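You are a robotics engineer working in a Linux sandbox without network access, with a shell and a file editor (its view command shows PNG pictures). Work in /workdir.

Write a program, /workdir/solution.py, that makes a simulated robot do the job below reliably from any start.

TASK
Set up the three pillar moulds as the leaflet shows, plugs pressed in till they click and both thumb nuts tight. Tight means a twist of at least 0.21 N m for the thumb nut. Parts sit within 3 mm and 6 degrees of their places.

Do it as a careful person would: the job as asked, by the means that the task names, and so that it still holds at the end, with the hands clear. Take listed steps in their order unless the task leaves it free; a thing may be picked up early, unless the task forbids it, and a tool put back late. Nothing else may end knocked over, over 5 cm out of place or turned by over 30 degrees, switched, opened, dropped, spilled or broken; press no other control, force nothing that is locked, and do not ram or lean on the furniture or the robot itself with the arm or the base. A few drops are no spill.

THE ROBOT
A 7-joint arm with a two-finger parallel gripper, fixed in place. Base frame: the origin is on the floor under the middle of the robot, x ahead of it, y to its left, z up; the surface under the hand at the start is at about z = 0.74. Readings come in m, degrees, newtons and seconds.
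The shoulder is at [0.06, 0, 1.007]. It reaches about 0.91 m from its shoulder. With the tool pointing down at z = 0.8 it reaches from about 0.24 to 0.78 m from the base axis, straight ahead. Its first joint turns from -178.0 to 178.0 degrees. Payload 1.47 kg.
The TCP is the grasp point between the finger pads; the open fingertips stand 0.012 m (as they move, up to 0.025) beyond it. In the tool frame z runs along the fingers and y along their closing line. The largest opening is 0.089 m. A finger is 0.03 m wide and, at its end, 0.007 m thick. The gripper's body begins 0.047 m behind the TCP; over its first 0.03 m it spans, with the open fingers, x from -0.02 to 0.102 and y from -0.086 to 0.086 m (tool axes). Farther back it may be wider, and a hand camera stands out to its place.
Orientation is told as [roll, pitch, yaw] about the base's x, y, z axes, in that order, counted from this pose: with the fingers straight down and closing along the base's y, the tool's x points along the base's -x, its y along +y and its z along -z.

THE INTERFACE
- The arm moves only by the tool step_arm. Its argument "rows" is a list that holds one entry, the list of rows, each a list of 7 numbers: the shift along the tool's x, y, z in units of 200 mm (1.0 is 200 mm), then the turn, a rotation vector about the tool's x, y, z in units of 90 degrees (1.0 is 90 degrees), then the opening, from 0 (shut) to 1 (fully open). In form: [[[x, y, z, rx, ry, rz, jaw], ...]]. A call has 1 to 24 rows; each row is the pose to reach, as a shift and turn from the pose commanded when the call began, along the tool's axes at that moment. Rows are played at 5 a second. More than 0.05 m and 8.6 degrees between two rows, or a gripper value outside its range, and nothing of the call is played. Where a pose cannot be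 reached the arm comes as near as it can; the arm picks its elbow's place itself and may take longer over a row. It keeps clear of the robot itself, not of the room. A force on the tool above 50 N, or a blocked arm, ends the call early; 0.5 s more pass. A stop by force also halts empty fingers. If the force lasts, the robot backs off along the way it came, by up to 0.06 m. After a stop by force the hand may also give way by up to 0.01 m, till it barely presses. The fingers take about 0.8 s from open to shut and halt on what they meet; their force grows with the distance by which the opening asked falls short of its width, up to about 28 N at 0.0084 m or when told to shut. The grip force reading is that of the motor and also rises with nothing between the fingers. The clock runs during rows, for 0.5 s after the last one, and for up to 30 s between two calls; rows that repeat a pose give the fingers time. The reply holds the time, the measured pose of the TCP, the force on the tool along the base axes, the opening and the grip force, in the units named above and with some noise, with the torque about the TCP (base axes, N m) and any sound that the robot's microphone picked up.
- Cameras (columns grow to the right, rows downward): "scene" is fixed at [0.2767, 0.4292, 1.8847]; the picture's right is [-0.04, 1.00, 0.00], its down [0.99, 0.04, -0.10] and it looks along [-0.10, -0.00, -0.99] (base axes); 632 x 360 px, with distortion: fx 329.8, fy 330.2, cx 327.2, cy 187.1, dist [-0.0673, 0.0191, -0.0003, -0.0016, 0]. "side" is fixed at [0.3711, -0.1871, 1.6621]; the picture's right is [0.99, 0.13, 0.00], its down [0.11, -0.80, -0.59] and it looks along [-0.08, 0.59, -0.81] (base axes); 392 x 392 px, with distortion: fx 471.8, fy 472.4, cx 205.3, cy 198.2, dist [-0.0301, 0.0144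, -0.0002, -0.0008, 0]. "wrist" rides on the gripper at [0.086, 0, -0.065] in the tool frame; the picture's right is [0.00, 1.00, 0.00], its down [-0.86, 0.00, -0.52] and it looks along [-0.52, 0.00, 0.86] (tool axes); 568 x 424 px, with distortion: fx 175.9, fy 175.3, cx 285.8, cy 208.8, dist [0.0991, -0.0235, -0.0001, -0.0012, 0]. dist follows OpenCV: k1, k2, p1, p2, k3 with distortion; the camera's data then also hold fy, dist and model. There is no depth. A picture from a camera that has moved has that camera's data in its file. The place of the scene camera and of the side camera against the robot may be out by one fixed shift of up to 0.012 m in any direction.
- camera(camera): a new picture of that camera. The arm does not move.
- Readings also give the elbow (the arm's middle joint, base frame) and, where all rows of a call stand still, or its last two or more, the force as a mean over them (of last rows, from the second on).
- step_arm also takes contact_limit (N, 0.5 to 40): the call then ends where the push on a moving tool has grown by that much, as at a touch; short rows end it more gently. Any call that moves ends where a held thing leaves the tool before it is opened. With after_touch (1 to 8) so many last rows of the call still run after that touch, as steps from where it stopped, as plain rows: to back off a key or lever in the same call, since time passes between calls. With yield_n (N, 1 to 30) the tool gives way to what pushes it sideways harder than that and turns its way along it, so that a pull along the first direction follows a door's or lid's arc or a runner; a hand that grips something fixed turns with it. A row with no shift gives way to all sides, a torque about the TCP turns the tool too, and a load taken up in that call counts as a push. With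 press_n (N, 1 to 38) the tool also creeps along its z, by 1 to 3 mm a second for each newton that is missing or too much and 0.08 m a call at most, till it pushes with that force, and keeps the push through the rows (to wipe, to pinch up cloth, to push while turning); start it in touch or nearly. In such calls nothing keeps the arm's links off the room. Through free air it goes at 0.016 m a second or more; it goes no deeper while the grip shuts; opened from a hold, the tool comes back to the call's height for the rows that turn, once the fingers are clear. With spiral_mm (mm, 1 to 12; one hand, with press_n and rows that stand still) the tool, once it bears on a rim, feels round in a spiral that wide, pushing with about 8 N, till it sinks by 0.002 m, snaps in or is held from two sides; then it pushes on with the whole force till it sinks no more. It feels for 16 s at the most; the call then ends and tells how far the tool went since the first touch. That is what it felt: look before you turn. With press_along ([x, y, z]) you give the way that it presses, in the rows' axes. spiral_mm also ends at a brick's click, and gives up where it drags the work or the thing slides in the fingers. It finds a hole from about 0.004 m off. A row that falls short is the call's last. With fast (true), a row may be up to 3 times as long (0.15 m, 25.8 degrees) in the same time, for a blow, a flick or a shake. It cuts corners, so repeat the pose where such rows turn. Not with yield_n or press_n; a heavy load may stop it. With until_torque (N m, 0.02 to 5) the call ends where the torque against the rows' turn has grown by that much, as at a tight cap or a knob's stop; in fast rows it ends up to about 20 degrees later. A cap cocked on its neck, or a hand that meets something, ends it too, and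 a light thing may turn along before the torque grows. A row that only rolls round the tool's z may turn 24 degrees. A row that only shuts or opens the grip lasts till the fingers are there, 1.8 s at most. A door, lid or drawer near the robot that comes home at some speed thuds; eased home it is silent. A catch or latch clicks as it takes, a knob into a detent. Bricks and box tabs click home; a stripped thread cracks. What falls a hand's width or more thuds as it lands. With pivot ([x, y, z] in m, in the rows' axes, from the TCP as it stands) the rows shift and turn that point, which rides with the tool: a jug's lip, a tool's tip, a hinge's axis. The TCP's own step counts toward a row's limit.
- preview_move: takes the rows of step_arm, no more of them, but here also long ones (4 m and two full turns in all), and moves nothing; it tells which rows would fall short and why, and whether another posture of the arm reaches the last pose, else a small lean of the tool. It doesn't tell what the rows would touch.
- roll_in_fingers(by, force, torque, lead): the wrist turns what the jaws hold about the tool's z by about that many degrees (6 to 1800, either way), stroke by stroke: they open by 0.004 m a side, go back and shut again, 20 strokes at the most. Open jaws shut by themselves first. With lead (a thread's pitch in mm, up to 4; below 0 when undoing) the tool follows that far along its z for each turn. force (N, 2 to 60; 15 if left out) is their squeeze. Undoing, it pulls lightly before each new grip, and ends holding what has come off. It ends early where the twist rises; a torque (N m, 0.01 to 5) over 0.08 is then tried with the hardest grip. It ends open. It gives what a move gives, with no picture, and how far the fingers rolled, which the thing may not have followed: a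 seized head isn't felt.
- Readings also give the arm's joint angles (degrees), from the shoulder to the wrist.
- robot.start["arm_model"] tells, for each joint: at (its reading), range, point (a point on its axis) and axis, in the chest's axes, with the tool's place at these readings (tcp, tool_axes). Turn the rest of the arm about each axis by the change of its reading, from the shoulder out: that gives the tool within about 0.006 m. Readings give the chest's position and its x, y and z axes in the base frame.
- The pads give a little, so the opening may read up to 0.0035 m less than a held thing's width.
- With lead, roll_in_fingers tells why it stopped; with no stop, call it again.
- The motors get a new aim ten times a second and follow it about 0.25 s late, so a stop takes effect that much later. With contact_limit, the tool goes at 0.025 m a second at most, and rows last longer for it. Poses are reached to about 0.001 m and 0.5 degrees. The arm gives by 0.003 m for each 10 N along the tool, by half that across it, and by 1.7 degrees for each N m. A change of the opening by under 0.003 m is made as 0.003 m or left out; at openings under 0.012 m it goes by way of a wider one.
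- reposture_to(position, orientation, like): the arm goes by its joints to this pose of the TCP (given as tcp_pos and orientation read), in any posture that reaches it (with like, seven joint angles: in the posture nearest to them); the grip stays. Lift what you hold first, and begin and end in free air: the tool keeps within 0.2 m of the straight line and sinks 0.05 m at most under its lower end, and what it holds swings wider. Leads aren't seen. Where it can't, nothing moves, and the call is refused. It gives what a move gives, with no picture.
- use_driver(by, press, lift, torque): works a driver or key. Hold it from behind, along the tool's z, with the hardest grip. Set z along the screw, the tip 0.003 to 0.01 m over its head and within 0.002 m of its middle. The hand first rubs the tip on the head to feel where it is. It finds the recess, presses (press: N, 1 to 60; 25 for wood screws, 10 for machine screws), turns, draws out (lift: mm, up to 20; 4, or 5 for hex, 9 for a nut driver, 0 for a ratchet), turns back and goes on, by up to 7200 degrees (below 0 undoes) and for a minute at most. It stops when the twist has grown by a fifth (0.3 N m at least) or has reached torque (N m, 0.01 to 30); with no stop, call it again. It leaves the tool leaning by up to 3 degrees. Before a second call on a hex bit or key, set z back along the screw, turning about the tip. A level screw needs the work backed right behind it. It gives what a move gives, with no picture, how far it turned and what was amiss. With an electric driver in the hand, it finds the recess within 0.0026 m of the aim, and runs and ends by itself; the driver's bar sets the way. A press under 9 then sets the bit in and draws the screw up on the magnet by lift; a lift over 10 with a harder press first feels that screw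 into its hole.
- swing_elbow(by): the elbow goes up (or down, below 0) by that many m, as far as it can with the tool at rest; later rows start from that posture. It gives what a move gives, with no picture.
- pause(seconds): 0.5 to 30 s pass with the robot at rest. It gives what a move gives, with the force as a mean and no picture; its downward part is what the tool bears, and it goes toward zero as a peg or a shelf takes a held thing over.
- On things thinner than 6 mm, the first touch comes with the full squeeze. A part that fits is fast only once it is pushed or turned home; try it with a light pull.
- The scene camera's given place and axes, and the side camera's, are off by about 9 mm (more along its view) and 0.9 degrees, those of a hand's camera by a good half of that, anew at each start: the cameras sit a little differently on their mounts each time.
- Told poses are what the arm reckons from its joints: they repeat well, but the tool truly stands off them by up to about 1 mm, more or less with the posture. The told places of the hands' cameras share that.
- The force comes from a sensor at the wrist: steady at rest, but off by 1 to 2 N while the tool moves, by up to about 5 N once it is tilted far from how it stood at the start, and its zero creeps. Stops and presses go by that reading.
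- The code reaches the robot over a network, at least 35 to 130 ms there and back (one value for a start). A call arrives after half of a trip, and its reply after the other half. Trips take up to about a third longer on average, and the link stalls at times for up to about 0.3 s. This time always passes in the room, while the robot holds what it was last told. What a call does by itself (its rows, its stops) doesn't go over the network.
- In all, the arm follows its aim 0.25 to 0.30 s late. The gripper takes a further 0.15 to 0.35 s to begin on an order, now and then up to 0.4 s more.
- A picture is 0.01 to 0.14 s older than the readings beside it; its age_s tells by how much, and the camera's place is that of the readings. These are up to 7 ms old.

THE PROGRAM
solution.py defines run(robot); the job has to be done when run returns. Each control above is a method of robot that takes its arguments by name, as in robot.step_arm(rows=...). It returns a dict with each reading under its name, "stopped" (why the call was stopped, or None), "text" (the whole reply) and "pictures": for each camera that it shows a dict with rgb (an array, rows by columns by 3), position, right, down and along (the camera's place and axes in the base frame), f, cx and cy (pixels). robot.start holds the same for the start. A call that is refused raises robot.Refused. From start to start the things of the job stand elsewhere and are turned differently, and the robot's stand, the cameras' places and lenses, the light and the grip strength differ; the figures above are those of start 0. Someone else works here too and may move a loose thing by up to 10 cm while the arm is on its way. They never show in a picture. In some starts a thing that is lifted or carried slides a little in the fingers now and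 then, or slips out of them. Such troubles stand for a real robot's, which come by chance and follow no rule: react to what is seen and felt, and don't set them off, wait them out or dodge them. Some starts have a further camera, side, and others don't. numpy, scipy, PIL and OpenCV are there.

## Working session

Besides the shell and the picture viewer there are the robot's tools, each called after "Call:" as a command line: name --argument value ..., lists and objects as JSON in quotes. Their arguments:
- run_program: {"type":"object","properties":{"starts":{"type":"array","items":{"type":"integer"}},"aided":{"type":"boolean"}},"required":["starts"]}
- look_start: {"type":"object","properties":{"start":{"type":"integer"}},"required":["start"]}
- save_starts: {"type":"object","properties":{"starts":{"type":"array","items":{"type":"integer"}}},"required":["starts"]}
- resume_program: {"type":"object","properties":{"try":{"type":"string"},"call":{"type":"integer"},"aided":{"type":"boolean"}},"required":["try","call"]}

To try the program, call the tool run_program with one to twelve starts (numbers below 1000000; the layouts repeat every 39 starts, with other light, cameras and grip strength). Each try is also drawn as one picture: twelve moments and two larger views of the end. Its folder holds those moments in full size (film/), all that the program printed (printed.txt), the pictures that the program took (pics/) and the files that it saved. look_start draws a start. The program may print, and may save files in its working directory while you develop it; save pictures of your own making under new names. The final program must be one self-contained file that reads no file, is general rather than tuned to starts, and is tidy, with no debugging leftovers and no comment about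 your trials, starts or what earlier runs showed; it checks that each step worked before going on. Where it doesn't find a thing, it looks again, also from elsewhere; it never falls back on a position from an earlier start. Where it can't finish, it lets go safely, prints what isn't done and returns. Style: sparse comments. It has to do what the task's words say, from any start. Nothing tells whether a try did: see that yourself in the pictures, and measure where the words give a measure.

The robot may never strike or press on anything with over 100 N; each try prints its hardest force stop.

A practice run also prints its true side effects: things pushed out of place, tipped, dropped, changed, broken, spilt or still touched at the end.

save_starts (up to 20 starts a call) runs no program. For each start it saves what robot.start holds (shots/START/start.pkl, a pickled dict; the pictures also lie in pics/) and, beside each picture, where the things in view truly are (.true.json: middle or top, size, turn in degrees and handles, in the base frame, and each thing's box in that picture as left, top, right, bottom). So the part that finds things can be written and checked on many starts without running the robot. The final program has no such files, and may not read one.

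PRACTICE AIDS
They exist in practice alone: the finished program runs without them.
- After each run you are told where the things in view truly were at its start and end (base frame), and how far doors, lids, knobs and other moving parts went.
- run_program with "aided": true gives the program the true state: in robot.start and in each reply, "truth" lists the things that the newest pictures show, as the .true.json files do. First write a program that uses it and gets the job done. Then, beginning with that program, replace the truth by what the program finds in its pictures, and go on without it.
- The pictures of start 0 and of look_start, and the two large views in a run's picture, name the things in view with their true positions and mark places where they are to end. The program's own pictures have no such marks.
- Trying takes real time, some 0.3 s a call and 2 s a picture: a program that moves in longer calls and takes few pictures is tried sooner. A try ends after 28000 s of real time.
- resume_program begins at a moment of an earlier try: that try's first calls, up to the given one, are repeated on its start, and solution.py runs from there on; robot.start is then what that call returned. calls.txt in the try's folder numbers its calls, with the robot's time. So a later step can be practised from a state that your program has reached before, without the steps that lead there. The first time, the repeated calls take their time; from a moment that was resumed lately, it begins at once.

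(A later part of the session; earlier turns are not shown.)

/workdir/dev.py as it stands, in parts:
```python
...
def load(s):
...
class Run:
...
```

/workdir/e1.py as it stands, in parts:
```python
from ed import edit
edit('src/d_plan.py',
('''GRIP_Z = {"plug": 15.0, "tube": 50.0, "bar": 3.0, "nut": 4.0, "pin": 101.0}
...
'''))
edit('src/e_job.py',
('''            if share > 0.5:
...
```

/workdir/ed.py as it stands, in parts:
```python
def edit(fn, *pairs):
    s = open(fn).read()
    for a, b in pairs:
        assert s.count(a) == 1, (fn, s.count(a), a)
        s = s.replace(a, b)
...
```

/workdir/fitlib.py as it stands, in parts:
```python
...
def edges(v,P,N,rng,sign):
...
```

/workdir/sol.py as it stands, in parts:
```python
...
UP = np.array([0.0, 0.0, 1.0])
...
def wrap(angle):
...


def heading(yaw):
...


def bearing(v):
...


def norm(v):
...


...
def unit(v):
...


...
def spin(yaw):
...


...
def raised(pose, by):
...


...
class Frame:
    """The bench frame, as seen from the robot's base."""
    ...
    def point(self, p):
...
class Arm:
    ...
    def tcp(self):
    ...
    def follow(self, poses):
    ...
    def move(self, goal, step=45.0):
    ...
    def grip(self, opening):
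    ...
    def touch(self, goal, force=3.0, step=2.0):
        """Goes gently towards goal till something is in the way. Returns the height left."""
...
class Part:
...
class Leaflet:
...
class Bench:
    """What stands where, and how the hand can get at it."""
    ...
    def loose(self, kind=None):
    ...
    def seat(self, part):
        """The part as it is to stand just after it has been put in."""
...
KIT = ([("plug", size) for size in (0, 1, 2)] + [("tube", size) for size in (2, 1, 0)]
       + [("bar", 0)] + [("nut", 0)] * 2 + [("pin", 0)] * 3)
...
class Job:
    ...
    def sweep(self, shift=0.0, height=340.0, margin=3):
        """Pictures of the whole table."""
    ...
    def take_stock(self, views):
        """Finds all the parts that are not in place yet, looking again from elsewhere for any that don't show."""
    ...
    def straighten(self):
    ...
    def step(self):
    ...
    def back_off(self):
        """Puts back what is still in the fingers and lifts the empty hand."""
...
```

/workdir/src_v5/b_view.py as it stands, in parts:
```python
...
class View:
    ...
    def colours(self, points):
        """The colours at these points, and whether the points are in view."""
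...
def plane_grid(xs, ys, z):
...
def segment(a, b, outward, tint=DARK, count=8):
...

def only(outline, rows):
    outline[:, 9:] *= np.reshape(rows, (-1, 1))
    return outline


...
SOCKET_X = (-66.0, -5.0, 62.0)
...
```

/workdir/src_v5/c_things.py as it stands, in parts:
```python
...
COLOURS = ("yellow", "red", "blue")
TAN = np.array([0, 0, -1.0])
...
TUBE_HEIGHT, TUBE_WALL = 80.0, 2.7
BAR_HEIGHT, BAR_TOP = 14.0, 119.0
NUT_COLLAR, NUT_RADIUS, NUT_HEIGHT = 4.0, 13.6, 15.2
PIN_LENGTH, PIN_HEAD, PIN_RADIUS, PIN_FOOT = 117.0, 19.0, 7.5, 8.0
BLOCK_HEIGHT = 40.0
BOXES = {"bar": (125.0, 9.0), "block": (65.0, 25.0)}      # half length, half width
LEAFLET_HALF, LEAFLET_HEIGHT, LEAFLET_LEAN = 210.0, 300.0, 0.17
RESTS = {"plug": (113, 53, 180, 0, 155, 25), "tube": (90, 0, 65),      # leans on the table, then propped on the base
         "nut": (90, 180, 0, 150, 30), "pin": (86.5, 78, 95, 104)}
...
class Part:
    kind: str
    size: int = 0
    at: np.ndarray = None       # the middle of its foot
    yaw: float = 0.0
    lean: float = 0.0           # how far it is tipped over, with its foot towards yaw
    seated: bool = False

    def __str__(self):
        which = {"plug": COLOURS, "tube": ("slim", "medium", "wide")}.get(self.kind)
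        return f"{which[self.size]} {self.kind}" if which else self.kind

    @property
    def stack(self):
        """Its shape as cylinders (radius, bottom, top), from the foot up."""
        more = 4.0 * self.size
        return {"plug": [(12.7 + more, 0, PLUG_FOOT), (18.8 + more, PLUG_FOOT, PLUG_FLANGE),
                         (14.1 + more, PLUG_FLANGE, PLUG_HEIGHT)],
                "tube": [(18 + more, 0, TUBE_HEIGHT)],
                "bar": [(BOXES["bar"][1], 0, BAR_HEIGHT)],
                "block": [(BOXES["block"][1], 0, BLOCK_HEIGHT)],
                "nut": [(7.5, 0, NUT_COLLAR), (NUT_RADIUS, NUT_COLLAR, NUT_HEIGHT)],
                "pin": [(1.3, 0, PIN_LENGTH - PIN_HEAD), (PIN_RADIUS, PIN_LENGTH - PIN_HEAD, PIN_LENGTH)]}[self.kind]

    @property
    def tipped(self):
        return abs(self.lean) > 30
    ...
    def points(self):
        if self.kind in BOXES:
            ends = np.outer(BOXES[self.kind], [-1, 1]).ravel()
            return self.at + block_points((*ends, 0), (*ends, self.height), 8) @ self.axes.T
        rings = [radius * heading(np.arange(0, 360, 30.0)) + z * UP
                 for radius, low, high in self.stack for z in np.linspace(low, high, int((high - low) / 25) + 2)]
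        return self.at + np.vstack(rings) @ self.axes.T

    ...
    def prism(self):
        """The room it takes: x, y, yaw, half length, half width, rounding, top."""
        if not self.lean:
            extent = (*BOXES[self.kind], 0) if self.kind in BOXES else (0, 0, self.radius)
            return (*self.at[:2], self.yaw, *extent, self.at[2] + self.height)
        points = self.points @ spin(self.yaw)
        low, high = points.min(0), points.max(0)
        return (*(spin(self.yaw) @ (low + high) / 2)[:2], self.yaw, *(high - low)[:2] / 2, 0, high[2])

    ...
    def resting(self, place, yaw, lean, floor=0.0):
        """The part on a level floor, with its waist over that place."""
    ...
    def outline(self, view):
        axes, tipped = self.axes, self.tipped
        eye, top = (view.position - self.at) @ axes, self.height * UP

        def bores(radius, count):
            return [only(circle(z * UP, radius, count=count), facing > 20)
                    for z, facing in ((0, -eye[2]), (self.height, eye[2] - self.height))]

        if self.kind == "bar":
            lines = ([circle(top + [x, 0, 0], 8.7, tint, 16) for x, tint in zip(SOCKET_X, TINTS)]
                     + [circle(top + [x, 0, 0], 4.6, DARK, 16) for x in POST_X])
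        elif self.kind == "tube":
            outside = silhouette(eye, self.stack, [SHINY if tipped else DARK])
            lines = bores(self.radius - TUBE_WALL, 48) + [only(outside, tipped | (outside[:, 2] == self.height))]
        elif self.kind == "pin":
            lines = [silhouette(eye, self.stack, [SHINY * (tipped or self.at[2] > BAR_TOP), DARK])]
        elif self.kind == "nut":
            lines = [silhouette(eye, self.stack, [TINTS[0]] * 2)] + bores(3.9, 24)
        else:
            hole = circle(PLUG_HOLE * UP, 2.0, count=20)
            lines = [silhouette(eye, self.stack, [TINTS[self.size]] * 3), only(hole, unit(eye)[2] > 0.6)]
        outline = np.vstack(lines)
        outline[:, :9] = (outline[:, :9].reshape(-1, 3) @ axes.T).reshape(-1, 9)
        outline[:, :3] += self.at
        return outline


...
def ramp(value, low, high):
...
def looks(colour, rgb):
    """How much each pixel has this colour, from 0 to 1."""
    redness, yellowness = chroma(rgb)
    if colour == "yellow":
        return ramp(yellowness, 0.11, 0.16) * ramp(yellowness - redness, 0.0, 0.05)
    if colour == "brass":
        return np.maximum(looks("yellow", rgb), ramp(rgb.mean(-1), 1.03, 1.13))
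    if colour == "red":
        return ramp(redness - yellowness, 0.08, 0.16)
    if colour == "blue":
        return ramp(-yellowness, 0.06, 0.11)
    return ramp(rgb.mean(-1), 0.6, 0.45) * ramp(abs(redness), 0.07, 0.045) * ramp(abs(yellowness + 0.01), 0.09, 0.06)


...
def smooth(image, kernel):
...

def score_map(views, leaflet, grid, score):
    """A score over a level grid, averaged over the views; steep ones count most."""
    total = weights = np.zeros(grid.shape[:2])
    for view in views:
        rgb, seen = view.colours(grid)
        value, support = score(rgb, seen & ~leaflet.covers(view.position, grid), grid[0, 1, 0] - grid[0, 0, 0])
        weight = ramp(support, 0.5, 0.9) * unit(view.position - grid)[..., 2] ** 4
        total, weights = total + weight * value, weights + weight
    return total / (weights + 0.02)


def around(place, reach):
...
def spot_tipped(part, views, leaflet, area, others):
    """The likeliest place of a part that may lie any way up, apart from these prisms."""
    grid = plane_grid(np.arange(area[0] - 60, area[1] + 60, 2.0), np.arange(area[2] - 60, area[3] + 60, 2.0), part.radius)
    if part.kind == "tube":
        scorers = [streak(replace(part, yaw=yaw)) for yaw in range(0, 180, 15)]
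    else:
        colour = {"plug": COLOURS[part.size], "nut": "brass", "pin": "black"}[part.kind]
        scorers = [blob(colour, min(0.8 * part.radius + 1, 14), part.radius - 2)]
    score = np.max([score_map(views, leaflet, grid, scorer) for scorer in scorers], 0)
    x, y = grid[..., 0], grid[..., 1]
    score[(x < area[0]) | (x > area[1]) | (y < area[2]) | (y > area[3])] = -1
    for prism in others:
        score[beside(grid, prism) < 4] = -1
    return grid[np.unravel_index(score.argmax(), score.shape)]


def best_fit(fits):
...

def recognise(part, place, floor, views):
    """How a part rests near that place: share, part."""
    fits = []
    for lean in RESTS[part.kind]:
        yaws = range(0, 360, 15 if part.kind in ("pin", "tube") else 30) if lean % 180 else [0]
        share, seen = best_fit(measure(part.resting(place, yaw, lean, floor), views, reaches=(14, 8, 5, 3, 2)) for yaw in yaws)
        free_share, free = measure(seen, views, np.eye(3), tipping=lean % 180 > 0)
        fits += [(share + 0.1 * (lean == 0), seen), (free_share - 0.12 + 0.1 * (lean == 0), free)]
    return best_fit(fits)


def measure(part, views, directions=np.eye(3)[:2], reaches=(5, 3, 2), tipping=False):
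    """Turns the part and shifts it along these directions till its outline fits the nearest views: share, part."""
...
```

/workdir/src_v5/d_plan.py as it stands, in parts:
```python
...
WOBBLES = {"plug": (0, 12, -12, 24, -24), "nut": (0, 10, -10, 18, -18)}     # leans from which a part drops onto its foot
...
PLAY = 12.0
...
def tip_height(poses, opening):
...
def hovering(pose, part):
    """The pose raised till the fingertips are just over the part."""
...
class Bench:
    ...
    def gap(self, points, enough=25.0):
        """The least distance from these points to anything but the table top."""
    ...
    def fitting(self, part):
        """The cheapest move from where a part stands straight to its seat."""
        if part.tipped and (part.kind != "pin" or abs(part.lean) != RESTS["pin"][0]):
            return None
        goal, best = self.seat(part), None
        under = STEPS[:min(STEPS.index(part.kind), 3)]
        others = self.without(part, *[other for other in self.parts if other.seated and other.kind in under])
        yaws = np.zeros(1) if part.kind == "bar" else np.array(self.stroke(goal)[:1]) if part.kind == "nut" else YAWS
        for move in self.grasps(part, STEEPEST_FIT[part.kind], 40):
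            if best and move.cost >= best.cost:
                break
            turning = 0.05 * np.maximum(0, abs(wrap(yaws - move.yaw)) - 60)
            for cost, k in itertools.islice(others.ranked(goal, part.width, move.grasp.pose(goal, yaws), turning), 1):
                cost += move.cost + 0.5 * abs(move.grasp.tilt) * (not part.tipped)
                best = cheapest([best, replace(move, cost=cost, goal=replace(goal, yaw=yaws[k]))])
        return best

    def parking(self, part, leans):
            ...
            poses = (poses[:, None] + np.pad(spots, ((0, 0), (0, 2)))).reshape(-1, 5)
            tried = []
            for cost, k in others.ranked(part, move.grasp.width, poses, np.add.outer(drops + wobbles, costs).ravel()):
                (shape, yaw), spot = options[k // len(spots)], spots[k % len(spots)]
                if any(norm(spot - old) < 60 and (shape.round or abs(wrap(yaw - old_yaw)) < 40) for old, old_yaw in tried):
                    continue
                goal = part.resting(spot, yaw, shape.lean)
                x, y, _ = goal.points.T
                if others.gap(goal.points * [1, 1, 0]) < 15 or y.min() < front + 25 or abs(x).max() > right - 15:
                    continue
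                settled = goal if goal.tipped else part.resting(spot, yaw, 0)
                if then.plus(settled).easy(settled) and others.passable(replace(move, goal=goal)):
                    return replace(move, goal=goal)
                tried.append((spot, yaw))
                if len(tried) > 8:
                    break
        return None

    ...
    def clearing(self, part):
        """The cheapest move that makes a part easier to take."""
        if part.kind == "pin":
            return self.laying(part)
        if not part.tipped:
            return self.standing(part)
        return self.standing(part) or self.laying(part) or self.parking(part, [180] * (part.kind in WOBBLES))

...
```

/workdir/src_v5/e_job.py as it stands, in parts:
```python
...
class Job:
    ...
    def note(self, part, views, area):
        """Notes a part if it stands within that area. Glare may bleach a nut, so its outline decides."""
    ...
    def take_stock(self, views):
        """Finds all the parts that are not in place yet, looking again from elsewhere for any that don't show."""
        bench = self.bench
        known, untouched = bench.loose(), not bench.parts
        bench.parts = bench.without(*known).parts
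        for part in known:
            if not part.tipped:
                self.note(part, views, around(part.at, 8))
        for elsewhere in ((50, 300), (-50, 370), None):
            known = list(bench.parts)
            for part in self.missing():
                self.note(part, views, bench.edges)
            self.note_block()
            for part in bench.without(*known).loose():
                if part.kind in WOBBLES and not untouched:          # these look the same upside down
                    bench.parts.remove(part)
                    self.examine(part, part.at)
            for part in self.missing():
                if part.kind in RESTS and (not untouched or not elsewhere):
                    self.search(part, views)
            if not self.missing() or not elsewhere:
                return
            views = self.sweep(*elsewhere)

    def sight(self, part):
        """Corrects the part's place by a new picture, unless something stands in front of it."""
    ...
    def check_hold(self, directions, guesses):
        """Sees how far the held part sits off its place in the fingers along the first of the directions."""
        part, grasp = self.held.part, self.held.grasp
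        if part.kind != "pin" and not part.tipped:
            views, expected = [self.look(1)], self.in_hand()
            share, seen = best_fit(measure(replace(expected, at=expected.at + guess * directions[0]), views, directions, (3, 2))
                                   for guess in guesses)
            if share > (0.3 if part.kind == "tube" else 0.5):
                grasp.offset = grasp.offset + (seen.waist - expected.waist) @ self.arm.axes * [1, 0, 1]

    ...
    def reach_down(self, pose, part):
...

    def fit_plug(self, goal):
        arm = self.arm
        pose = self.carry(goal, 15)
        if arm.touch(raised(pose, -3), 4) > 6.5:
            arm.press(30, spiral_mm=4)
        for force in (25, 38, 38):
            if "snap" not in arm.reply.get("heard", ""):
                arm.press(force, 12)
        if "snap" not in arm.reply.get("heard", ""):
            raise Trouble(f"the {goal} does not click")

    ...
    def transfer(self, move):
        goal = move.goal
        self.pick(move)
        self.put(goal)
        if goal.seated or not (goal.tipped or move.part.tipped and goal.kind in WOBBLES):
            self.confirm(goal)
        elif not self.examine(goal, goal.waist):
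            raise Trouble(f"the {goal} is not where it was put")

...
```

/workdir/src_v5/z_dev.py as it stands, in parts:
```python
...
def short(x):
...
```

View /tmp/m292.png

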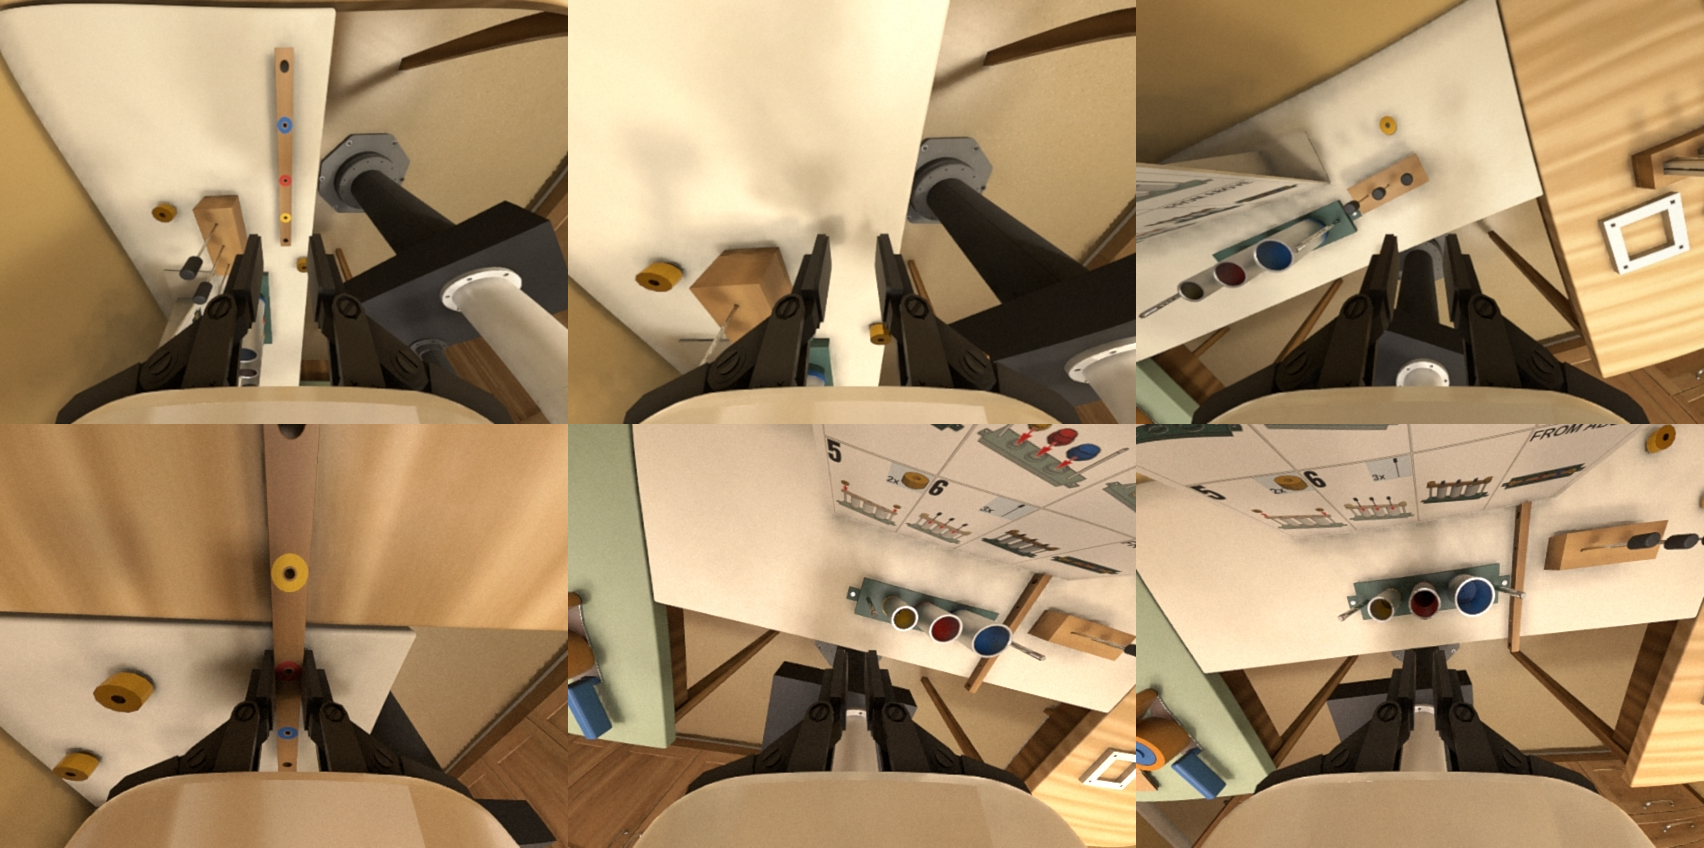

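```bash
cd /workdir && python - <<'E'
from ed import edit
edit('src/c_things.py',
('''    seated: bool = False

''','''    seated: bool = False
    roll: float = 0.0           # how far a bar is rolled over, with its marks towards its left

'''),
('''                "bar": [(BOXES["bar"][1], 0, BAR_HEIGHT)],
''','''                "bar": [(BAR_HEIGHT / 2, 0, BAR_WIDTH) if self.roll % 180 else (BAR_WIDTH / 2, 0, BAR_HEIGHT)],
'''),
('''                "block": [(BOXES["block"][1], 0, BLOCK_HEIGHT)],
''','''                "block": [(BLOCK_WIDTH / 2, 0, BLOCK_HEIGHT)],
'''),
('BAR_HEIGHT, BAR_TOP = 14.0, 119.0','BAR_WIDTH, BAR_HEIGHT, BAR_TOP = 18.0, 14.0, 119.0'),
('BLOCK_HEIGHT = 40.0','BLOCK_WIDTH, BLOCK_HEIGHT = 50.0, 40.0'),
('BOXES = {"bar": (125.0, 9.0), "block": (65.0, 25.0)}      # half length, half width','BOXES = {"bar": 125.0, "block": 65.0}       # half lengths'),
('''    @property
    def round(self):
''','''    @property
    def upright(self):
        return not self.tipped and not self.roll

    @property
    def round(self):
'''),
('ends = np.outer(BOXES[self.kind], [-1, 1]).ravel()','ends = np.outer([BOXES[self.kind], self.radius], [-1, 1]).ravel()'),
('extent = (*BOXES[self.kind], 0) if','extent = (BOXES[self.kind], self.radius, 0) if'),
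('''        if self.kind == "bar":
            lines = ([circle''','''        if self.roll:
            lines = [box_outline(eye, (BOXES["bar"], self.radius), self.height, TAN)]
        elif self.kind == "bar":
            lines = ([circle'''),
('''    if colour == "red":
''','''    if colour == "wood":
        return ramp(redness + yellowness, 0.07, 0.12)
    if colour == "red":
'''),
('''def score_map(''','''def plank(yaw):
    """Scores a strip of wood as long as the bar, with none beside it."""
    def score(rgb, seen, step):
        wood = looks("wood", rgb) * seen
        x, y, _ = np.moveaxis(plane_grid(*[step * np.arange(-66, 67)] * 2, 0) @ spin(yaw), -1, 0)
        strip, *sides = (np.float32(zone / zone.sum()) for zone in (
            (abs(x) < BOXES["bar"]) & (abs(y - offset) < 8) for offset in (0, -24, 24)))
        return smooth(wood, strip) - np.maximum(*(smooth(wood, side) for side in sides)), smooth(seen, strip)
    return score


def score_map('''),
('''    grid = plane_grid(np.arange(area[0] - 60, area[1] + 60, 2.0), np.arange(area[2] - 60, area[3] + 60, 2.0), part.radius)
    if part.kind == "tube":
''','''    margin = BOXES.get(part.kind, 60)
    grid = plane_grid(np.arange(area[0] - margin, area[1] + margin, 2.0),
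                      np.arange(area[2] - margin, area[3] + margin, 2.0), part.radius)
    if part.kind == "bar":
        scorers = [plank(yaw) for yaw in range(0, 180, 5)]
    elif part.kind == "tube":
'''),
('''def recognise(part, place, floor, views):
    """How a part rests near that place: share, part."""
    fits = []
''','''def marked(bar, views):
    """How well the bar's colour marks show where they should be; middling if that face is out of sight."""
    face = bar.axes @ np.roll(heading(90 - bar.roll), 1)
    marks = bar.waist + BAR_HEIGHT / 2 * face + np.add.outer(SOCKET_X, (-6, 6))[..., None] * heading(bar.yaw)
    shows = []
    for view in views:
        rgb, seen = view.colours(marks)
        shows.extend(np.array(list(map(looks, COLOURS, rgb)))[seen & (unit(view.position - marks) @ face > 0.25)])
    return np.mean(shows) if shows else 0.4


def recognise(part, place, floor, views):
    """How a part rests near that place: share, part."""
    if part.kind == "bar":
        share, bar = best_fit(measure(replace(part, roll=roll).resting(place, yaw, 0), views, reaches=(14, 14, 8, 5, 3, 2))
                              for roll in (90, 180) for yaw in range(0, 180, 10))
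        ways = [replace(bar, yaw=wrap(bar.yaw + turn), roll=bar.roll - flip) for turn in (0, 180) for flip in (0, 180)]
        return share, max(ways, key=lambda way: marked(way, views))
    fits = []
'''))
edit('src/b_view.py',('''def only(outline, rows):
''','''def box_outline(eye, half, top, tint):
    """The outer edge of a box that stands round the z axis, as seen from eye."""
    parts = []
    for axis, side in itertools.product((0, 1), (-1, 1)):
        outward, run = side * np.eye(3)[axis], (half[1 - axis] - 2) * np.eye(3)[1 - axis]
        middle = half[axis] * outward + top * (eye @ outward < half[axis]) * UP
        parts.append(segment(middle - run, middle + run, outward, tint, (6, 24)[axis]))
    return np.vstack(parts)


def only(outline, rows):
'''))
edit('src/d_plan.py',
('''        if part.tipped and (part.kind != "pin" or abs(part.lean) != RESTS["pin"][0]):
''','''        if not part.upright and (part.kind != "pin" or abs(part.lean) != RESTS["pin"][0]):
'''),
('''                if others.gap(goal.points * [1, 1, 0]) < 15 or y.min() < front + 25 or abs(x).max() > right - 15:
                    continue
                settled = goal if goal.tipped else part.resting(spot, yaw, 0)
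''','''                spare = min(others.gap(goal.points * [1, 1, 0], 50), y.min() - front - 10, right - abs(x).max())
                if spare < (40 if part.roll else 15):
                    continue
                settled = goal if goal.tipped else replace(part, roll=0).resting(spot, yaw, 0)
'''))
edit('src/e_job.py',
('''            if not part.tipped:
                self.note(part, views, around(part.at, 8))
''','''            if part.upright:
                self.note(part, views, around(part.at, 8))
'''),
('''                if part.kind in RESTS and (not untouched or not elsewhere):
''','''                if not untouched or not elsewhere:
'''),
('''        if not part.tipped:
            score, spotted''','''        if part.upright:
            score, spotted'''),
('''        if part.kind != "pin" and not part.tipped:
''','''        if part.kind != "pin" and part.upright:
'''),
('''    def fit_plug(self, goal):
''','''    def roll_over(self, bar):
        """Tips the bar under the hand onto its next face, with one fingertip high on its side."""
        arm, level = self.arm, bar.top - 5
        arm.grip(bar.width + 2 * PLAY)
        pose = raised(arm.pose, level - tip_height(arm.pose, arm.width))
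        self.reach_down(pose, bar)
        contact = np.array([-bar.width, level, 0])
        arc = norm(contact) * heading(np.linspace(bearing(contact), 75, 12)) - contact
        aside = heading(bar.yaw - 90 * np.sign(bar.roll))
        arm.move(pose + [*(PLAY - 2) * aside, 0, 0])
        arm.follow(pose + [*((PLAY + forth) * aside + up * UP), 0, 0] for forth, up, _ in arc)
        arm.move(hovering(arm.pose, bar))

    def fit_plug(self, goal):
'''),
('''        if goal.seated or not (goal.tipped or move.part.tipped and goal.kind in WOBBLES):
''','''        if goal.roll:
            self.roll_over(goal)
        if goal.seated or goal.upright and not (move.part.tipped and goal.kind in WOBBLES):
'''))
E
./mk.sh; grep -n "BOXES" sol.py | cut -c1-140; awk '$1>=148 && $1<=162 {printf "%s:%s:%s ", $1,$2,$4}' runs/042_start285/calls.txt
```

```text
573:BOXES = {"bar": 125.0, "block": 65.0}       # half lengths
616:        return self.kind not in BOXES and self.lean % 180 == 0
642:        if self.kind in BOXES:
643:            ends = np.outer([BOXES[self.kind], self.radius], [-1, 1]).ravel()
653:            extent = (BOXES[self.kind], self.radius, 0) if self.kind in BOXES else (0, 0, self.radius)
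681:            lines = [box_outline(eye, (BOXES["bar"], self.radius), self.height, TAN)]
863:            (abs(x) < BOXES["bar"]) & (abs(y - offset) < 8) for offset in (0, -24, 24)))
921:    margin = BOXES.get(part.kind, 60)
148:287.0:step_arm 149:287.1:camera 150:289.6:step_arm 151:292.7:step_arm 152:293.9:step_arm 153:295.4:step_arm 154:295.5:camera 155:300.5:step_arm 156:301.7:swing_elbow 157:301.9:camera 158:307.2:step_arm 159:307.3:camera 160:308.4:step_arm 161:310.5:step_arm 162:311.7:step_arm 
```

Call:
run_program --starts '[285]' --aided true

```text
start 285: the program ran to its end; ended at 1071 s after 393 calls; force stops 0; side effects: none; picture: runs/043_start285/film.png
truly, at the start (base frame, m): slim mould tube middle [0.485, 0.287, 0.78], turned -115.0 degrees; wick pin middle [0.419, -0.285, 0.806], turned 88.0 degrees; medium mould tube middle [0.436, 0.211, 0.78], turned 97.0 degrees; wick pin middle [0.418, -0.325, 0.806], turned 88.0 degrees; wide mould tube middle [0.327, 0.207, 0.78], turned 64.0 degrees; wick pin middle [0.417, -0.365, 0.806], turned 88.0 degrees; wick bar middle [0.351, -0.508, 0.747], turned 92.0 degrees; mould plug middle [0.313, 0.077, 0.752], turned 152.0 degrees; mould plug middle [0.406, 0.309, 0.752], turned -124.0 degrees; mould plug middle [0.447, -0.094, 0.752], turned -69.0 degrees; thumb nut middle [0.464, -0.487, 0.747], turned -26.0 degrees; thumb nut middle [0.544, -0.385, 0.747], turned -134.0 degrees; mould leaflet middle [0.545, -0.05, 0.89], turned -90.0 degrees
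truly, at the end (base frame, m): slim mould tube middle [0.385, 0.016, 0.805], turned -89.0 degrees; wick pin middle [0.384, -0.113, 0.819], turned 87.0 degrees; medium mould tube middle [0.385, -0.045, 0.805], turned 58.0 degrees; wick pin middle [0.385, -0.045, 0.819], turned 85.0 degrees; wide mould tube middle [0.385, -0.112, 0.805], turned 74.0 degrees; wick pin middle [0.385, 0.016, 0.819], turned 80.0 degrees; wick bar middle [0.385, -0.051, 0.852], turned -90.0 degrees; mould plug middle [0.385, 0.016, 0.765], turned -144.0 degrees; mould plug middle [0.385, -0.045, 0.765], turned -170.0 degrees; mould plug middle [0.385, -0.112, 0.765], turned -1.0 degrees; thumb nut middle [0.385, 0.062, 0.867], turned -151.0 degrees; thumb nut middle [0.385, -0.162, 0.866], turned -64.0 degrees; mould leaflet middle [0.545, -0.05, 0.89], turned -90.0 degrees
Setback: the nut is not where it was.
Done.
t 1071 cpu 68
```

```bash
cd /workdir; cat src/x_awk.py | cut -c1-170 | head -40; awk '$1>=162 && $1<=172 {printf "%s:%s:%s ", $1,$2,$4}' runs/042_start285/calls.txt; tail -3 runs/042_start285/calls.txt
```

```text
FORCE = [None]
_grasp_of = grasp_of
def grasp_of(part, turn=0, tilt=0, along=0):
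    g = _grasp_of(part, turn, tilt, along); g.along = along; return g
_ranked = Bench.ranked
_grasps = Bench.grasps
_covers = Grasp.covers
def forced(self, part, steepest=180, reach=100, awkward=False):
    if not FORCE[0] or part is not FORCE[0][0]:
        yield from _grasps(self, part, steepest, reach, awkward); return
    yaws = YAWS if part.round else np.array([part.yaw])
    options = [(grasp_of(part, *o), 0.5 * abs(o[1])) for o in FORCE[0][1]]
    options = [o for o in options if part.kind not in WOBBLES or o[0].endwise or o[0].covers(part)]
    poses = np.vstack([g.pose(part, yaws) for g, _ in options]); costs = np.repeat([c for _, c in options], len(yaws))
    for cost, k in itertools.islice(self.without(part).ranked(part, options[0][0].width, poses, costs), 6):
        yield Move(cost, part, yaws[k % len(yaws)], options[k // len(yaws)][0], None)
Bench.grasps = forced
def _work(self):
    self.arm.frame = self.find_base(); self.take_stock(self.survey(0)); arm, bench = self.arm, self.bench
    P = itertools.product
    def do(name, part, family, leans=None):
        FORCE[0] = family and (part, list(family))
        m = bench.parking(part, leans) if leans else bench.clearing(part)
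        FORCE[0] = None
        if not m: print(name, 'no move', end='; '); return part
        if arm.wound: self.straighten()
        try: self.transfer(m)
        except Trouble as t:
            print(name, 'T', t, end='; '); self.back_off(); self.straighten(); self.take_stock(self.sweep()); return None
        p = bench.parts[-1]; print(name, round(m.goal.lean), '=', round(p.lean), 'off %.0f' % norm(p.waist - m.goal.waist), end='; '); return p
    pin = do('lay', bench.loose('pin')[0], None)
    if pin: pin = do('pin-end', pin, P((90, -90), (0, 15, 30), [0]))
    if pin: pin = do('shaft', pin, P((0, 180), [0], (50,)))
    if pin: pin = do('shaft', pin, P((0, 180), [0], (90,)))
    if pin: pin = do('shaft', pin, P((0, 180), [0], (30,)))
    print()
Job.work = _work
Job.undone = lambda self: []
162:311.7:step_arm 163:311.9:camera 164:320.9:step_arm 165:322.2:step_arm 166:323.2:step_arm 167:325.9:step_arm 168:327.3:reposture_to 169:328.2:reposture_to 170:331.9:step_arm 171:332.9:swing_elbow 172:333.0:camera 219 389.6 s step_arm
220 390.5 s reposture_to
221 391.3 s reposture_to
```

```bash
cd /workdir && python - <<'E'
from dev import *
R=Run('043_start285'); st=pickle.load(open('shots/12/start.pkl','rb'))
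import json
seed=dict(origin=R.frame.origin.tolist(),yaw=float(R.frame.yaw),mount=R.mount.tolist(),lat=R.leaflet.at.tolist(),lyaw=float(R.leaflet.yaw),edges=R.edges.tolist(),model=json.loads(json.dumps(st['arm_model'],default=lambda a:np.asarray(a).tolist())))
open('src/x_bar.py','w').write('''
SEED = %r
_ainit = Arm.__init__
def _anew(self, robot):
    robot.start = dict(robot.start, arm_model=SEED['model']); _ainit(self, robot)
Arm.__init__ = _anew
def _work(self):
    arm = self.arm
    arm.frame = Frame(np.array(SEED['origin']), SEED['yaw']); self.mount = np.array(SEED['mount']); arm.opening = arm.width
    bench = self.bench = Bench(arm, Leaflet(np.array(SEED['lat']), SEED['lyaw']), np.array(SEED['edges']))
    for kind, size in KIT[:6]: bench.parts.append(bench.seat(Part(kind, size)))
    self.lost_at = np.array([160., -30, 150])
    self.take_stock(self.sweep())
    fakes = [None, 180, 'flip', None, None, 180, None, None]
    for fake in fakes:
        if not bench.loose('bar'): print('bar missing'); return
        bar = bench.loose('bar')[0]; print('seen', short(bar), 'roll', bar.roll, end=' ')
        if fake == 180 and not bar.roll: bar.roll = 180
        if fake == 'flip': bar.roll = -bar.roll
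        try: self.step()
        except Trouble as t:
            print('T', t); self.back_off(); self.straighten(); self.take_stock(self.sweep())
        print('t %%.0f' %% arm.reply['time_s'])
        if any(p.kind == 'bar' and p.seated for p in bench.parts): return
Job.work = _work
Job.undone = lambda self: []
''' % seed)
E
./mk.sh; cat sol.py src/x_bar.py src/z_dev.py > solution.py; python -m py_compile solution.py
```

```text
(no output)
```

Call:
resume_program --try "042_start285" --call 169 --aided true

```text
start 285: the program ran to its end; ended at 1010 s after 270 calls; force stops 0; side effects: none; picture: runs/044_start285/film.png
truly, at the start (base frame, m): slim mould tube middle [0.485, 0.287, 0.78], turned -115.0 degrees; wick pin middle [0.419, -0.285, 0.806], turned 88.0 degrees; medium mould tube middle [0.436, 0.211, 0.78], turned 97.0 degrees; wick pin middle [0.418, -0.325, 0.806], turned 88.0 degrees; wide mould tube middle [0.327, 0.207, 0.78], turned 64.0 degrees; wick pin middle [0.417, -0.365, 0.806], turned 88.0 degrees; wick bar middle [0.351, -0.508, 0.747], turned 92.0 degrees; mould plug middle [0.313, 0.077, 0.752], turned 152.0 degrees; mould plug middle [0.406, 0.309, 0.752], turned -124.0 degrees; mould plug middle [0.447, -0.094, 0.752], turned -69.0 degrees; thumb nut middle [0.464, -0.487, 0.747], turned -26.0 degrees; thumb nut middle [0.544, -0.385, 0.747], turned -134.0 degrees; mould leaflet middle [0.545, -0.05, 0.89], turned -90.0 degrees
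truly, at the end (base frame, m): slim mould tube middle [0.385, 0.016, 0.805], turned -90.0 degrees; wick pin middle [0.422, -0.285, 0.806], turned 88.0 degrees; medium mould tube middle [0.385, -0.044, 0.805], turned 46.0 degrees; wick pin middle [0.418, -0.325, 0.806], turned 88.0 degrees; wide mould tube middle [0.386, -0.112, 0.805], turned 74.0 degrees; wick pin middle [0.417, -0.365, 0.806], turned 88.0 degrees; wick bar middle [0.4, 0.255, 0.749], turned -120.0 degrees; mould plug middle [0.385, 0.016, 0.765], turned -143.0 degrees; mould plug middle [0.385, -0.045, 0.765], turned -170.0 degrees; mould plug middle [0.385, -0.112, 0.765], turned 0.0 degrees; thumb nut middle [0.464, -0.487, 0.747], turned -26.0 degrees; thumb nut middle [0.544, -0.385, 0.747], turned -134.0 degrees; mould leaflet middle [0.545, -0.05, 0.89], turned -90.0 degrees; blue tape gun middle [0.094, 0.584, 0.769], turned 10.0 degrees
seen bar[162.3 -12.3   0.  -89.6] roll 90 t 545
seen bar[-302.5   19.5    0.   -32.3] roll 90 t 610
seen bar[-305.6   15.9    0.   -30.5] roll 90 t 676
seen bar[-299.2   26.     0.   -30.1] roll 90 t 743
seen bar[-305.7   15.9    0.   -30.3] roll 90 t 809
seen bar[-305.8   15.6    0.   -29.8] roll 90 t 876
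seen bar[-304.7   16.     0.   -30. ] roll 90 t 944
seen bar[-304.5   16.6    0.   -29.6] roll 90 t 1010
Done.
t 1010 cpu 58
```

```bash
cd /workdir && grep -n -m1 -B14 -A26 "> roll_over" runs/044_start285/trace.txt | cut -c1-190; grep -m3 "> transfer" runs/044_start285/trace.txt
```

```text
94-    > reach_down [162.5 -73.7  28.1  90.3   0. ] bar[162.1 -13.7   0.  -89.7]
95-      !#59 t490 step {'contact_limit': 5} p[162.6 -73.8  28.3  90.5  -0.2] w25.9 F[-0.1  0.3  0.2] q[-10 -30  -2 -39]  
96-    .#60 t491 step  p[162.4 -73.8  28.3  90.5  -0.2] w14.0 F[-0.3  0.2  0.2] q[-10 -30  -2 -39]  
97-    > check_hold ([-0.  1.  0.] [-1. -0.  0.]) (0 -3 3)
98-  > set_down bar[-301.    20.8    0.   -30. ]
99-    > carry bar[-301.    20.8    0.   -30. ] 10
100-      .#61 t498 step  p[-201.2  -43.2   43.9  149.8    0.2] w14.0 F[-0.4  0.4 -0.2] q[ 24   5   1 -32]  
101-      .#62 t499 step  p[-249.1   -9.8   47.   150.4    0. ] w14.0 F[-0.2  0.2  0.1] q[ 26   7   0 -28]  
102-      > check_hold ([-0. -0. -1.] [-0.5 -0.9  0. ]) _
103-      !#63 t500 step {'contact_limit': 5} p[-248.7   -8.3   38.3  149.8   -0. ] w14.0 F[-0.4  0.1 -0.1] q[ 26   6  -1 -26]  
104-    !#64 t503 step {'contact_limit': 3.0} p[-248.9   -9.2   28.4  149.8   -0. ] w14.0 F[-0.3  0.3  0.5] q[ 26   6  -2 -26] 7: TOUCH 
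105-  > let_go bar[-301.    20.8    0.   -30. ]
106-    .#65 t504 step  p[-248.9   -9.2   28.4  149.8   -0. ] w26.2 F[-0.2  0.2  0.4] q[ 26   6  -2 -26]  
107-    .#66 t505 step  p[-249.1   -9.1   68.4  149.7   -0.2] w26.2 F[0.1 0.3 0. ] q[ 25   7   0 -28]  
108:  > roll_over bar[-301.    20.8    0.   -30. ]
109-    .#67 t507 step  p[-249.1   -9.1   68.4  149.7   -0.2] w38.5 F[0.  0.4 0.1] q[ 25   7   0 -28]  
110-    > reach_down [-249.1   -9.1   37.2  149.7   -0.2] bar[-301.    20.8    0.   -30. ]
111-      !#68 t509 step {'contact_limit': 5} p[-249.2   -9.    37.   149.7   -0.2] w38.5 F[-0.2  0.3  0.2] q[ 25   7  -1 -27]  
112-    .#69 t510 step  p[-254.   -18.3   36.8  149.8   -0. ] w38.5 F[-0.2  0.   0.3] q[ 26   7  -2 -25]  
113-    .#70 t513 step  p[-264.8  -35.1   42.5  149.8   -0. ] w38.5 F[-0.3  0.4  0.3] q[ 28   9  -1 -22]  
114-    .#71 t514 step  p[-264.1  -35.6   68.6  149.7   -0.2] w38.5 F[-0.3  0.2  0.3] q[ 27   9   1 -24]  
115-  > examine bar[-301.    20.8    0.   -30. ] [-301.    20.8    9. ]
116-    > look_round [-301.    20.8   14. ]
117-      .#72 t517 step  p[-302.2   22.3  175.7  119.9  -10. ] w38.5 F[-0.5  0.3  0.1] q[24 11  0  6]  
118-      !#73 t522 step {'contact_limit': 5} p[-301.8   21.6   66.7  120.    -9.8] w38.5 F[-0.2  0.1  0.3] q[25 11 -2  7]  
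119-      #74 cam TRUE wick bar [-301.9   18.6    9. ] rel [ 7.3 -1.5 57.3] tilt 90 yaw -32
120-      .#75 t527 step  p[-302.7   20.1  176.4  210.1   -9.9] w38.5 F[-0.5  0.6  0.4] q[ 26  15 -11 -74]  
121-      !#76 t532 step {'contact_limit': 5} p[-302.2   20.8   66.9  210.1   -9.9] w38.5 F[-0.3 -0.1  0.2] q[ 25  14 -19 -65]  
122-      #77 cam TRUE wick bar [-301.9   18.6    9. ] rel [10.8 -1.9 56.9] tilt 90 yaw -32
123-      .#78 t538 step  p[-300.1   21.1  175.8   69.1   -9.6] w38.5 F[0.  0.3 0.6] q[21 11  9 48]  
124-      .#79 t539 step  p[-300.3   21.4  176.3   30.   -10.2] w38.5 F[-0.3  0.2  0.5] q[20 12 14 83]  
125-      !#80 t545 step {'contact_limit': 5} p[-299.8   21.8   66.4   30.   -10.2] w38.5 F[-0.2  0.1  0.5] q[20 12 15 80]  
126-      #81 cam TRUE wick bar [-301.9   18.6    9. ] rel [ 6.8  1.6 57.1] tilt 90 yaw -32
127-    = spot_tipped [-301.    18.8    7. ]
128-    = recognise (0.92 bar[-302.5   19.5    0.   -32.3])
129-> transfer M(bar[-302.5   19.5    0.   -32.3] y-32 turn180 slant0 c45 -> bar[-301.    20.8    0.   -30. ])
130-  > pick M(bar[-302.5   19.5    0.   -32.3] y-32 turn180 slant0 c45 -> bar[-301.    20.8    0.   -30. ])
131-    .#82 t553 step  p[-302.6   18.7  175.5  148.     0. ] w26.2 F[0.  0.3 0.2] q[ 24  12   1 -22]  
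132-    > sight bar[-302.5   19.5    0.   -32.3]
133-      #83 cam TRUE wick bar [-301.9   18.6    9. ] rel [ -0.6  -0.9 166.5] tilt 90 yaw -32
134-      = measure (0.73 bar[-302.3   19.8    0.   -32.2])
> transfer M(bar[162.3 -12.3   0.  -89.6] y-90 turn180 slant0 c57 -> bar[-301.    20.8    0.   -30. ])
> transfer M(bar[-302.5   19.5    0.   -32.3] y-32 turn180 slant0 c45 -> bar[-301.    20.8    0.   -30. ])
> transfer M(bar[-305.6   15.9    0.   -30.5] y-31 turn180 slant0 c45 -> bar[-301.    20.8    0.   -30. ])
```

```bash
cd /workdir && python - <<'E'
s=open('src/x_bar.py').read()
i=s.index("    self.lost_at")
s=s[:i]+'''
    def true():
        rep = arm.robot.camera(camera='wrist')
        t = [t for t in rep['truth'] if t['name'] == 'wick bar'][0]
        return arm.frame.point(np.array(t['centre']) * 1000), t['tilt'], wrap(t['yaw'] - arm.frame.yaw)
    sign = 1
    for below, rise in ((5, 1.0), (5, 0.4), (3, 0.4), (7, 1.0), (7, 1.5), (5, 0), (8, 0.5)):
        c, tilt, yaw = true(); side = abs(tilt - 90) < 20; w, h = (14, 18) if side else (18, 14)
        if abs(wrap(yaw + 30)) > 90: yaw = wrap(yaw + 180)
        aside = heading(yaw - 90 * sign) if c[1] > 0 else heading(yaw + 90)
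        arm.grip(w + 24); level = h - below
        pose = np.r_[c[:2], 0, yaw + 180, 0]; pose = raised(pose, level - tip_height(pose, arm.width))
        arm.move(raised(pose, 30)); arm.touch(pose, 5, 4)
        contact = np.array([-w, level, 0]); arc = norm(contact) * heading(np.linspace(bearing(contact), 75, 12)) - contact
        arm.move(pose + [*(10 * aside), 0, 0])
        P = [pose + [*((12 + f) * aside + rise * u * UP), 0, 0] for f, u, _ in arc]
        print('w', w, 'below', below, 'rise', rise, 'tilt', tilt, end=': ')
        for k in range(0, 12, 3):
            arm.follow(P[k:k + 3]); c2, t2, _ = true(); print('%.0f/%.0f/%d' % (arc[k + 2][0], (c2 - c) @ aside, t2), end=' ')
        arm.move(raised(arm.pose, 30)); c2, t2, _ = true(); print('-> %.0f/%d' % ((c2 - c) @ aside, t2))
Job.work = _work
Job.undone = lambda self: []
'''
open('src/x_bar2.py','w').write(s)
E
cat sol.py src/x_bar2.py src/z_dev.py > solution.py; python -m py_compile solution.py; grep -n " 50[3-7]\.[0-9] s" runs/044_start285/calls.txt
```

```text
234:234 503.9 s step_arm
235:235 505.1 s step_arm
236:236 506.6 s step_arm
```

Call:
resume_program --try "044_start285" --call 235 --aided true

```text
start 285: the program ran to its end; ended at 595 s after 105 calls; force stops 0; side effects: none; picture: runs/045_start285/film.png
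truly, at the start (base frame, m): slim mould tube middle [0.485, 0.287, 0.78], turned -115.0 degrees; wick pin middle [0.419, -0.285, 0.806], turned 88.0 degrees; medium mould tube middle [0.436, 0.211, 0.78], turned 97.0 degrees; wick pin middle [0.418, -0.325, 0.806], turned 88.0 degrees; wide mould tube middle [0.327, 0.207, 0.78], turned 64.0 degrees; wick pin middle [0.417, -0.365, 0.806], turned 88.0 degrees; wick bar middle [0.351, -0.508, 0.747], turned 92.0 degrees; mould plug middle [0.313, 0.077, 0.752], turned 152.0 degrees; mould plug middle [0.406, 0.309, 0.752], turned -124.0 degrees; mould plug middle [0.447, -0.094, 0.752], turned -69.0 degrees; thumb nut middle [0.464, -0.487, 0.747], turned -26.0 degrees; thumb nut middle [0.544, -0.385, 0.747], turned -134.0 degrees; mould leaflet middle [0.545, -0.05, 0.89], turned -90.0 degrees
truly, at the end (base frame, m): slim mould tube middle [0.385, 0.016, 0.805], turned -90.0 degrees; wick pin middle [0.422, -0.285, 0.806], turned 88.0 degrees; medium mould tube middle [0.385, -0.044, 0.805], turned 46.0 degrees; wick pin middle [0.418, -0.325, 0.806], turned 88.0 degrees; wide mould tube middle [0.386, -0.112, 0.805], turned 74.0 degrees; wick pin middle [0.417, -0.365, 0.806], turned 88.0 degrees; wick bar middle [0.383, 0.265, 0.749], turned -121.0 degrees; mould plug middle [0.385, -0.045, 0.765], turned -170.0 degrees; mould plug middle [0.385, -0.112, 0.765], turned 0.0 degrees; thumb nut middle [0.464, -0.487, 0.747], turned -26.0 degrees; thumb nut middle [0.544, -0.385, 0.747], turned -134.0 degrees; mould leaflet middle [0.545, -0.05, 0.89], turned -90.0 degrees; blue tape gun middle [0.094, 0.584, 0.769], turned 10.0 degrees
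w 14 below 5 rise 1.0 tilt 90: 3/4/90 8/5/90 13/5/90 19/5/90 -> 5/90
w 14 below 5 rise 0.4 tilt 90: 3/3/90 8/8/90 13/14/90 19/19/90 -> 19/90
w 14 below 3 rise 0.4 tilt 90: 3/2/90 8/8/90 14/13/90 19/19/90 -> 19/90
w 14 below 7 rise 1.0 tilt 90: 3/3/90 7/7/90 13/9/90 19/13/90 -> 13/90
w 14 below 7 rise 1.5 tilt 90: 3/1/91 7/4/90 13/4/90 19/4/90 -> 4/90
w 14 below 5 rise 0 tilt 90: 3/2/90 8/7/90 13/13/90 19/18/90 -> 18/90
w 14 below 8 rise 0.5 tilt 90: 3/2/90 7/8/90 13/13/90 18/19/90 -> 19/90
Done.
t 595 cpu 1
```

```bash
cd /workdir && python - <<'E'
s=open('src/x_bar2.py').read()
i=s.index("    sign = 1")
s=s[:i]+'''
    for lap, sink in ((3, 0.5), (3, 0.5), (3, 0.5), (2, 0.5), (2, 0.5), (4, 0.5), (4, 0.5), (3, 1.5), (3, 1.5)):
        c, tilt, yaw = true(); side = abs(tilt - 90) < 20; w, h = (14, 18) if side else (18, 14)
        if abs(wrap(yaw + 30)) > 90: yaw = wrap(yaw + 180)
        aside = heading(yaw - 90) if c[1] > 10 else heading(yaw + 90)
        arm.grip(w + 24)
        pose = np.r_[c[:2], 0, yaw + 180, 0]; pose = raised(pose, h - tip_height(pose, arm.width)) + [*((w / 2 - lap - arm.width / 2) * aside), 0, 0]
        arm.move(raised(pose, 20)); arm.move(raised(pose, 5)); left = arm.touch(raised(pose, -5), 2, 1)
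        pose[2] = arm.tcp[2] - sink
        contact = np.array([-lap, h, 0]); arc = norm(contact) * heading(np.linspace(bearing(contact), 35, 12)) - contact
        P = [pose + [*(f * aside + u * UP), 0, 0] for f, u, _ in arc]
        print('w', w, 'lap', lap, 'sink', sink, 'at %.1f F%.1f' % (left - 5, arm.reply['contact_force'][2]), 'tilt', tilt, end=': ')
        for k in range(0, 12, 3):
            arm.follow(P[k:k + 3]); c2, t2, _ = true(); print('%.0f/%.0f/%d/F%.0f' % (arc[k + 2][0], (c2 - c) @ aside, t2, arm.reply['contact_force'][2]), end=' ')
        arm.move(raised(arm.pose, 30)); c2, t2, _ = true(); print('-> %.0f/%d' % ((c2 - c) @ aside, t2))
Job.work = _work
Job.undone = lambda self: []
'''
open('src/x_bar2.py','w').write(s)
E
cat sol.py src/x_bar2.py src/z_dev.py > solution.py; python -m py_compile solution.py
```

```text
(no output)
```

Call:
resume_program --try "044_start285" --call 235 --aided true

```text
start 285: the program ran to its end; ended at 620 s after 135 calls; force stops 0; side effects: none; picture: runs/046_start285/film.png
truly, at the start (base frame, m): slim mould tube middle [0.485, 0.287, 0.78], turned -115.0 degrees; wick pin middle [0.419, -0.285, 0.806], turned 88.0 degrees; medium mould tube middle [0.436, 0.211, 0.78], turned 97.0 degrees; wick pin middle [0.418, -0.325, 0.806], turned 88.0 degrees; wide mould tube middle [0.327, 0.207, 0.78], turned 64.0 degrees; wick pin middle [0.417, -0.365, 0.806], turned 88.0 degrees; wick bar middle [0.351, -0.508, 0.747], turned 92.0 degrees; mould plug middle [0.313, 0.077, 0.752], turned 152.0 degrees; mould plug middle [0.406, 0.309, 0.752], turned -124.0 degrees; mould plug middle [0.447, -0.094, 0.752], turned -69.0 degrees; thumb nut middle [0.464, -0.487, 0.747], turned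 -26.0 degrees; thumb nut middle [0.544, -0.385, 0.747], turned -134.0 degrees; mould leaflet middle [0.545, -0.05, 0.89], turned -90.0 degrees
truly, at the end (base frame, m): slim mould tube middle [0.385, 0.016, 0.805], turned -90.0 degrees; wick pin middle [0.422, -0.285, 0.806], turned 88.0 degrees; medium mould tube middle [0.385, -0.044, 0.805], turned 46.0 degrees; wick pin middle [0.418, -0.325, 0.806], turned 88.0 degrees; wide mould tube middle [0.386, -0.112, 0.805], turned 74.0 degrees; wick pin middle [0.417, -0.365, 0.806], turned 88.0 degrees; wick bar middle [0.391, 0.258, 0.749], turned -120.0 degrees; mould plug middle [0.385, -0.045, 0.765], turned -170.0 degrees; mould plug middle [0.385, -0.112, 0.765], turned 0.0 degrees; thumb nut middle [0.464, -0.487, 0.747], turned -26.0 degrees; thumb nut middle [0.544, -0.385, 0.747], turned -134.0 degrees; mould leaflet middle [0.545, -0.05, 0.89], turned -90.0 degrees; blue tape gun middle [0.094, 0.584, 0.769], turned 10.0 degrees
w 14 lap 3 sink 0.5 at 0.1 F1.0 tilt 90: 4/0/90/F0 9/0/90/F0 14/0/90/F0 18/0/90/F0 -> 0/90
w 14 lap 3 sink 0.5 at 0.4 F0.5 tilt 90: 4/0/90/F0 9/0/90/F0 14/0/90/F0 18/0/90/F0 -> 0/90
w 14 lap 3 sink 0.5 at 0.4 F0.9 tilt 90: 4/0/90/F0 9/0/90/F0 14/0/90/F0 18/0/90/F0 -> 0/90
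w 14 lap 2 sink 0.5 at 0.2 F0.5 tilt 90: 4/2/79/F2 9/0/90/F1 13/0/90/F0 17/0/90/F0 -> 0/90
w 14 lap 2 sink 0.5 at 0.4 F0.8 tilt 90: 4/0/90/F0 9/0/90/F0 13/0/90/F0 17/0/90/F0 -> 0/90
w 14 lap 4 sink 0.5 at 0.2 F0.6 tilt 90: 4/0/90/F0 10/0/90/F0 15/0/90/F0 19/0/90/F0 -> 0/90
w 14 lap 4 sink 0.5 at 0.2 F0.8 tilt 90: 4/0/90/F0 10/0/90/F0 15/0/90/F0 19/0/90/F0 -> 0/90
w 14 lap 3 sink 1.5 at 0.2 F0.7 tilt 90: 4/1/79/F2 9/4/43/F0 14/9/0/F0 18/9/0/F0 -> 9/0
w 18 lap 3 sink 1.5 at -0.2 F0.6 tilt 0: 3/1/10/F3 8/5/58/F0 12/8/90/F0 15/8/90/F0 -> 8/90
Done.
t 619 cpu 1
```

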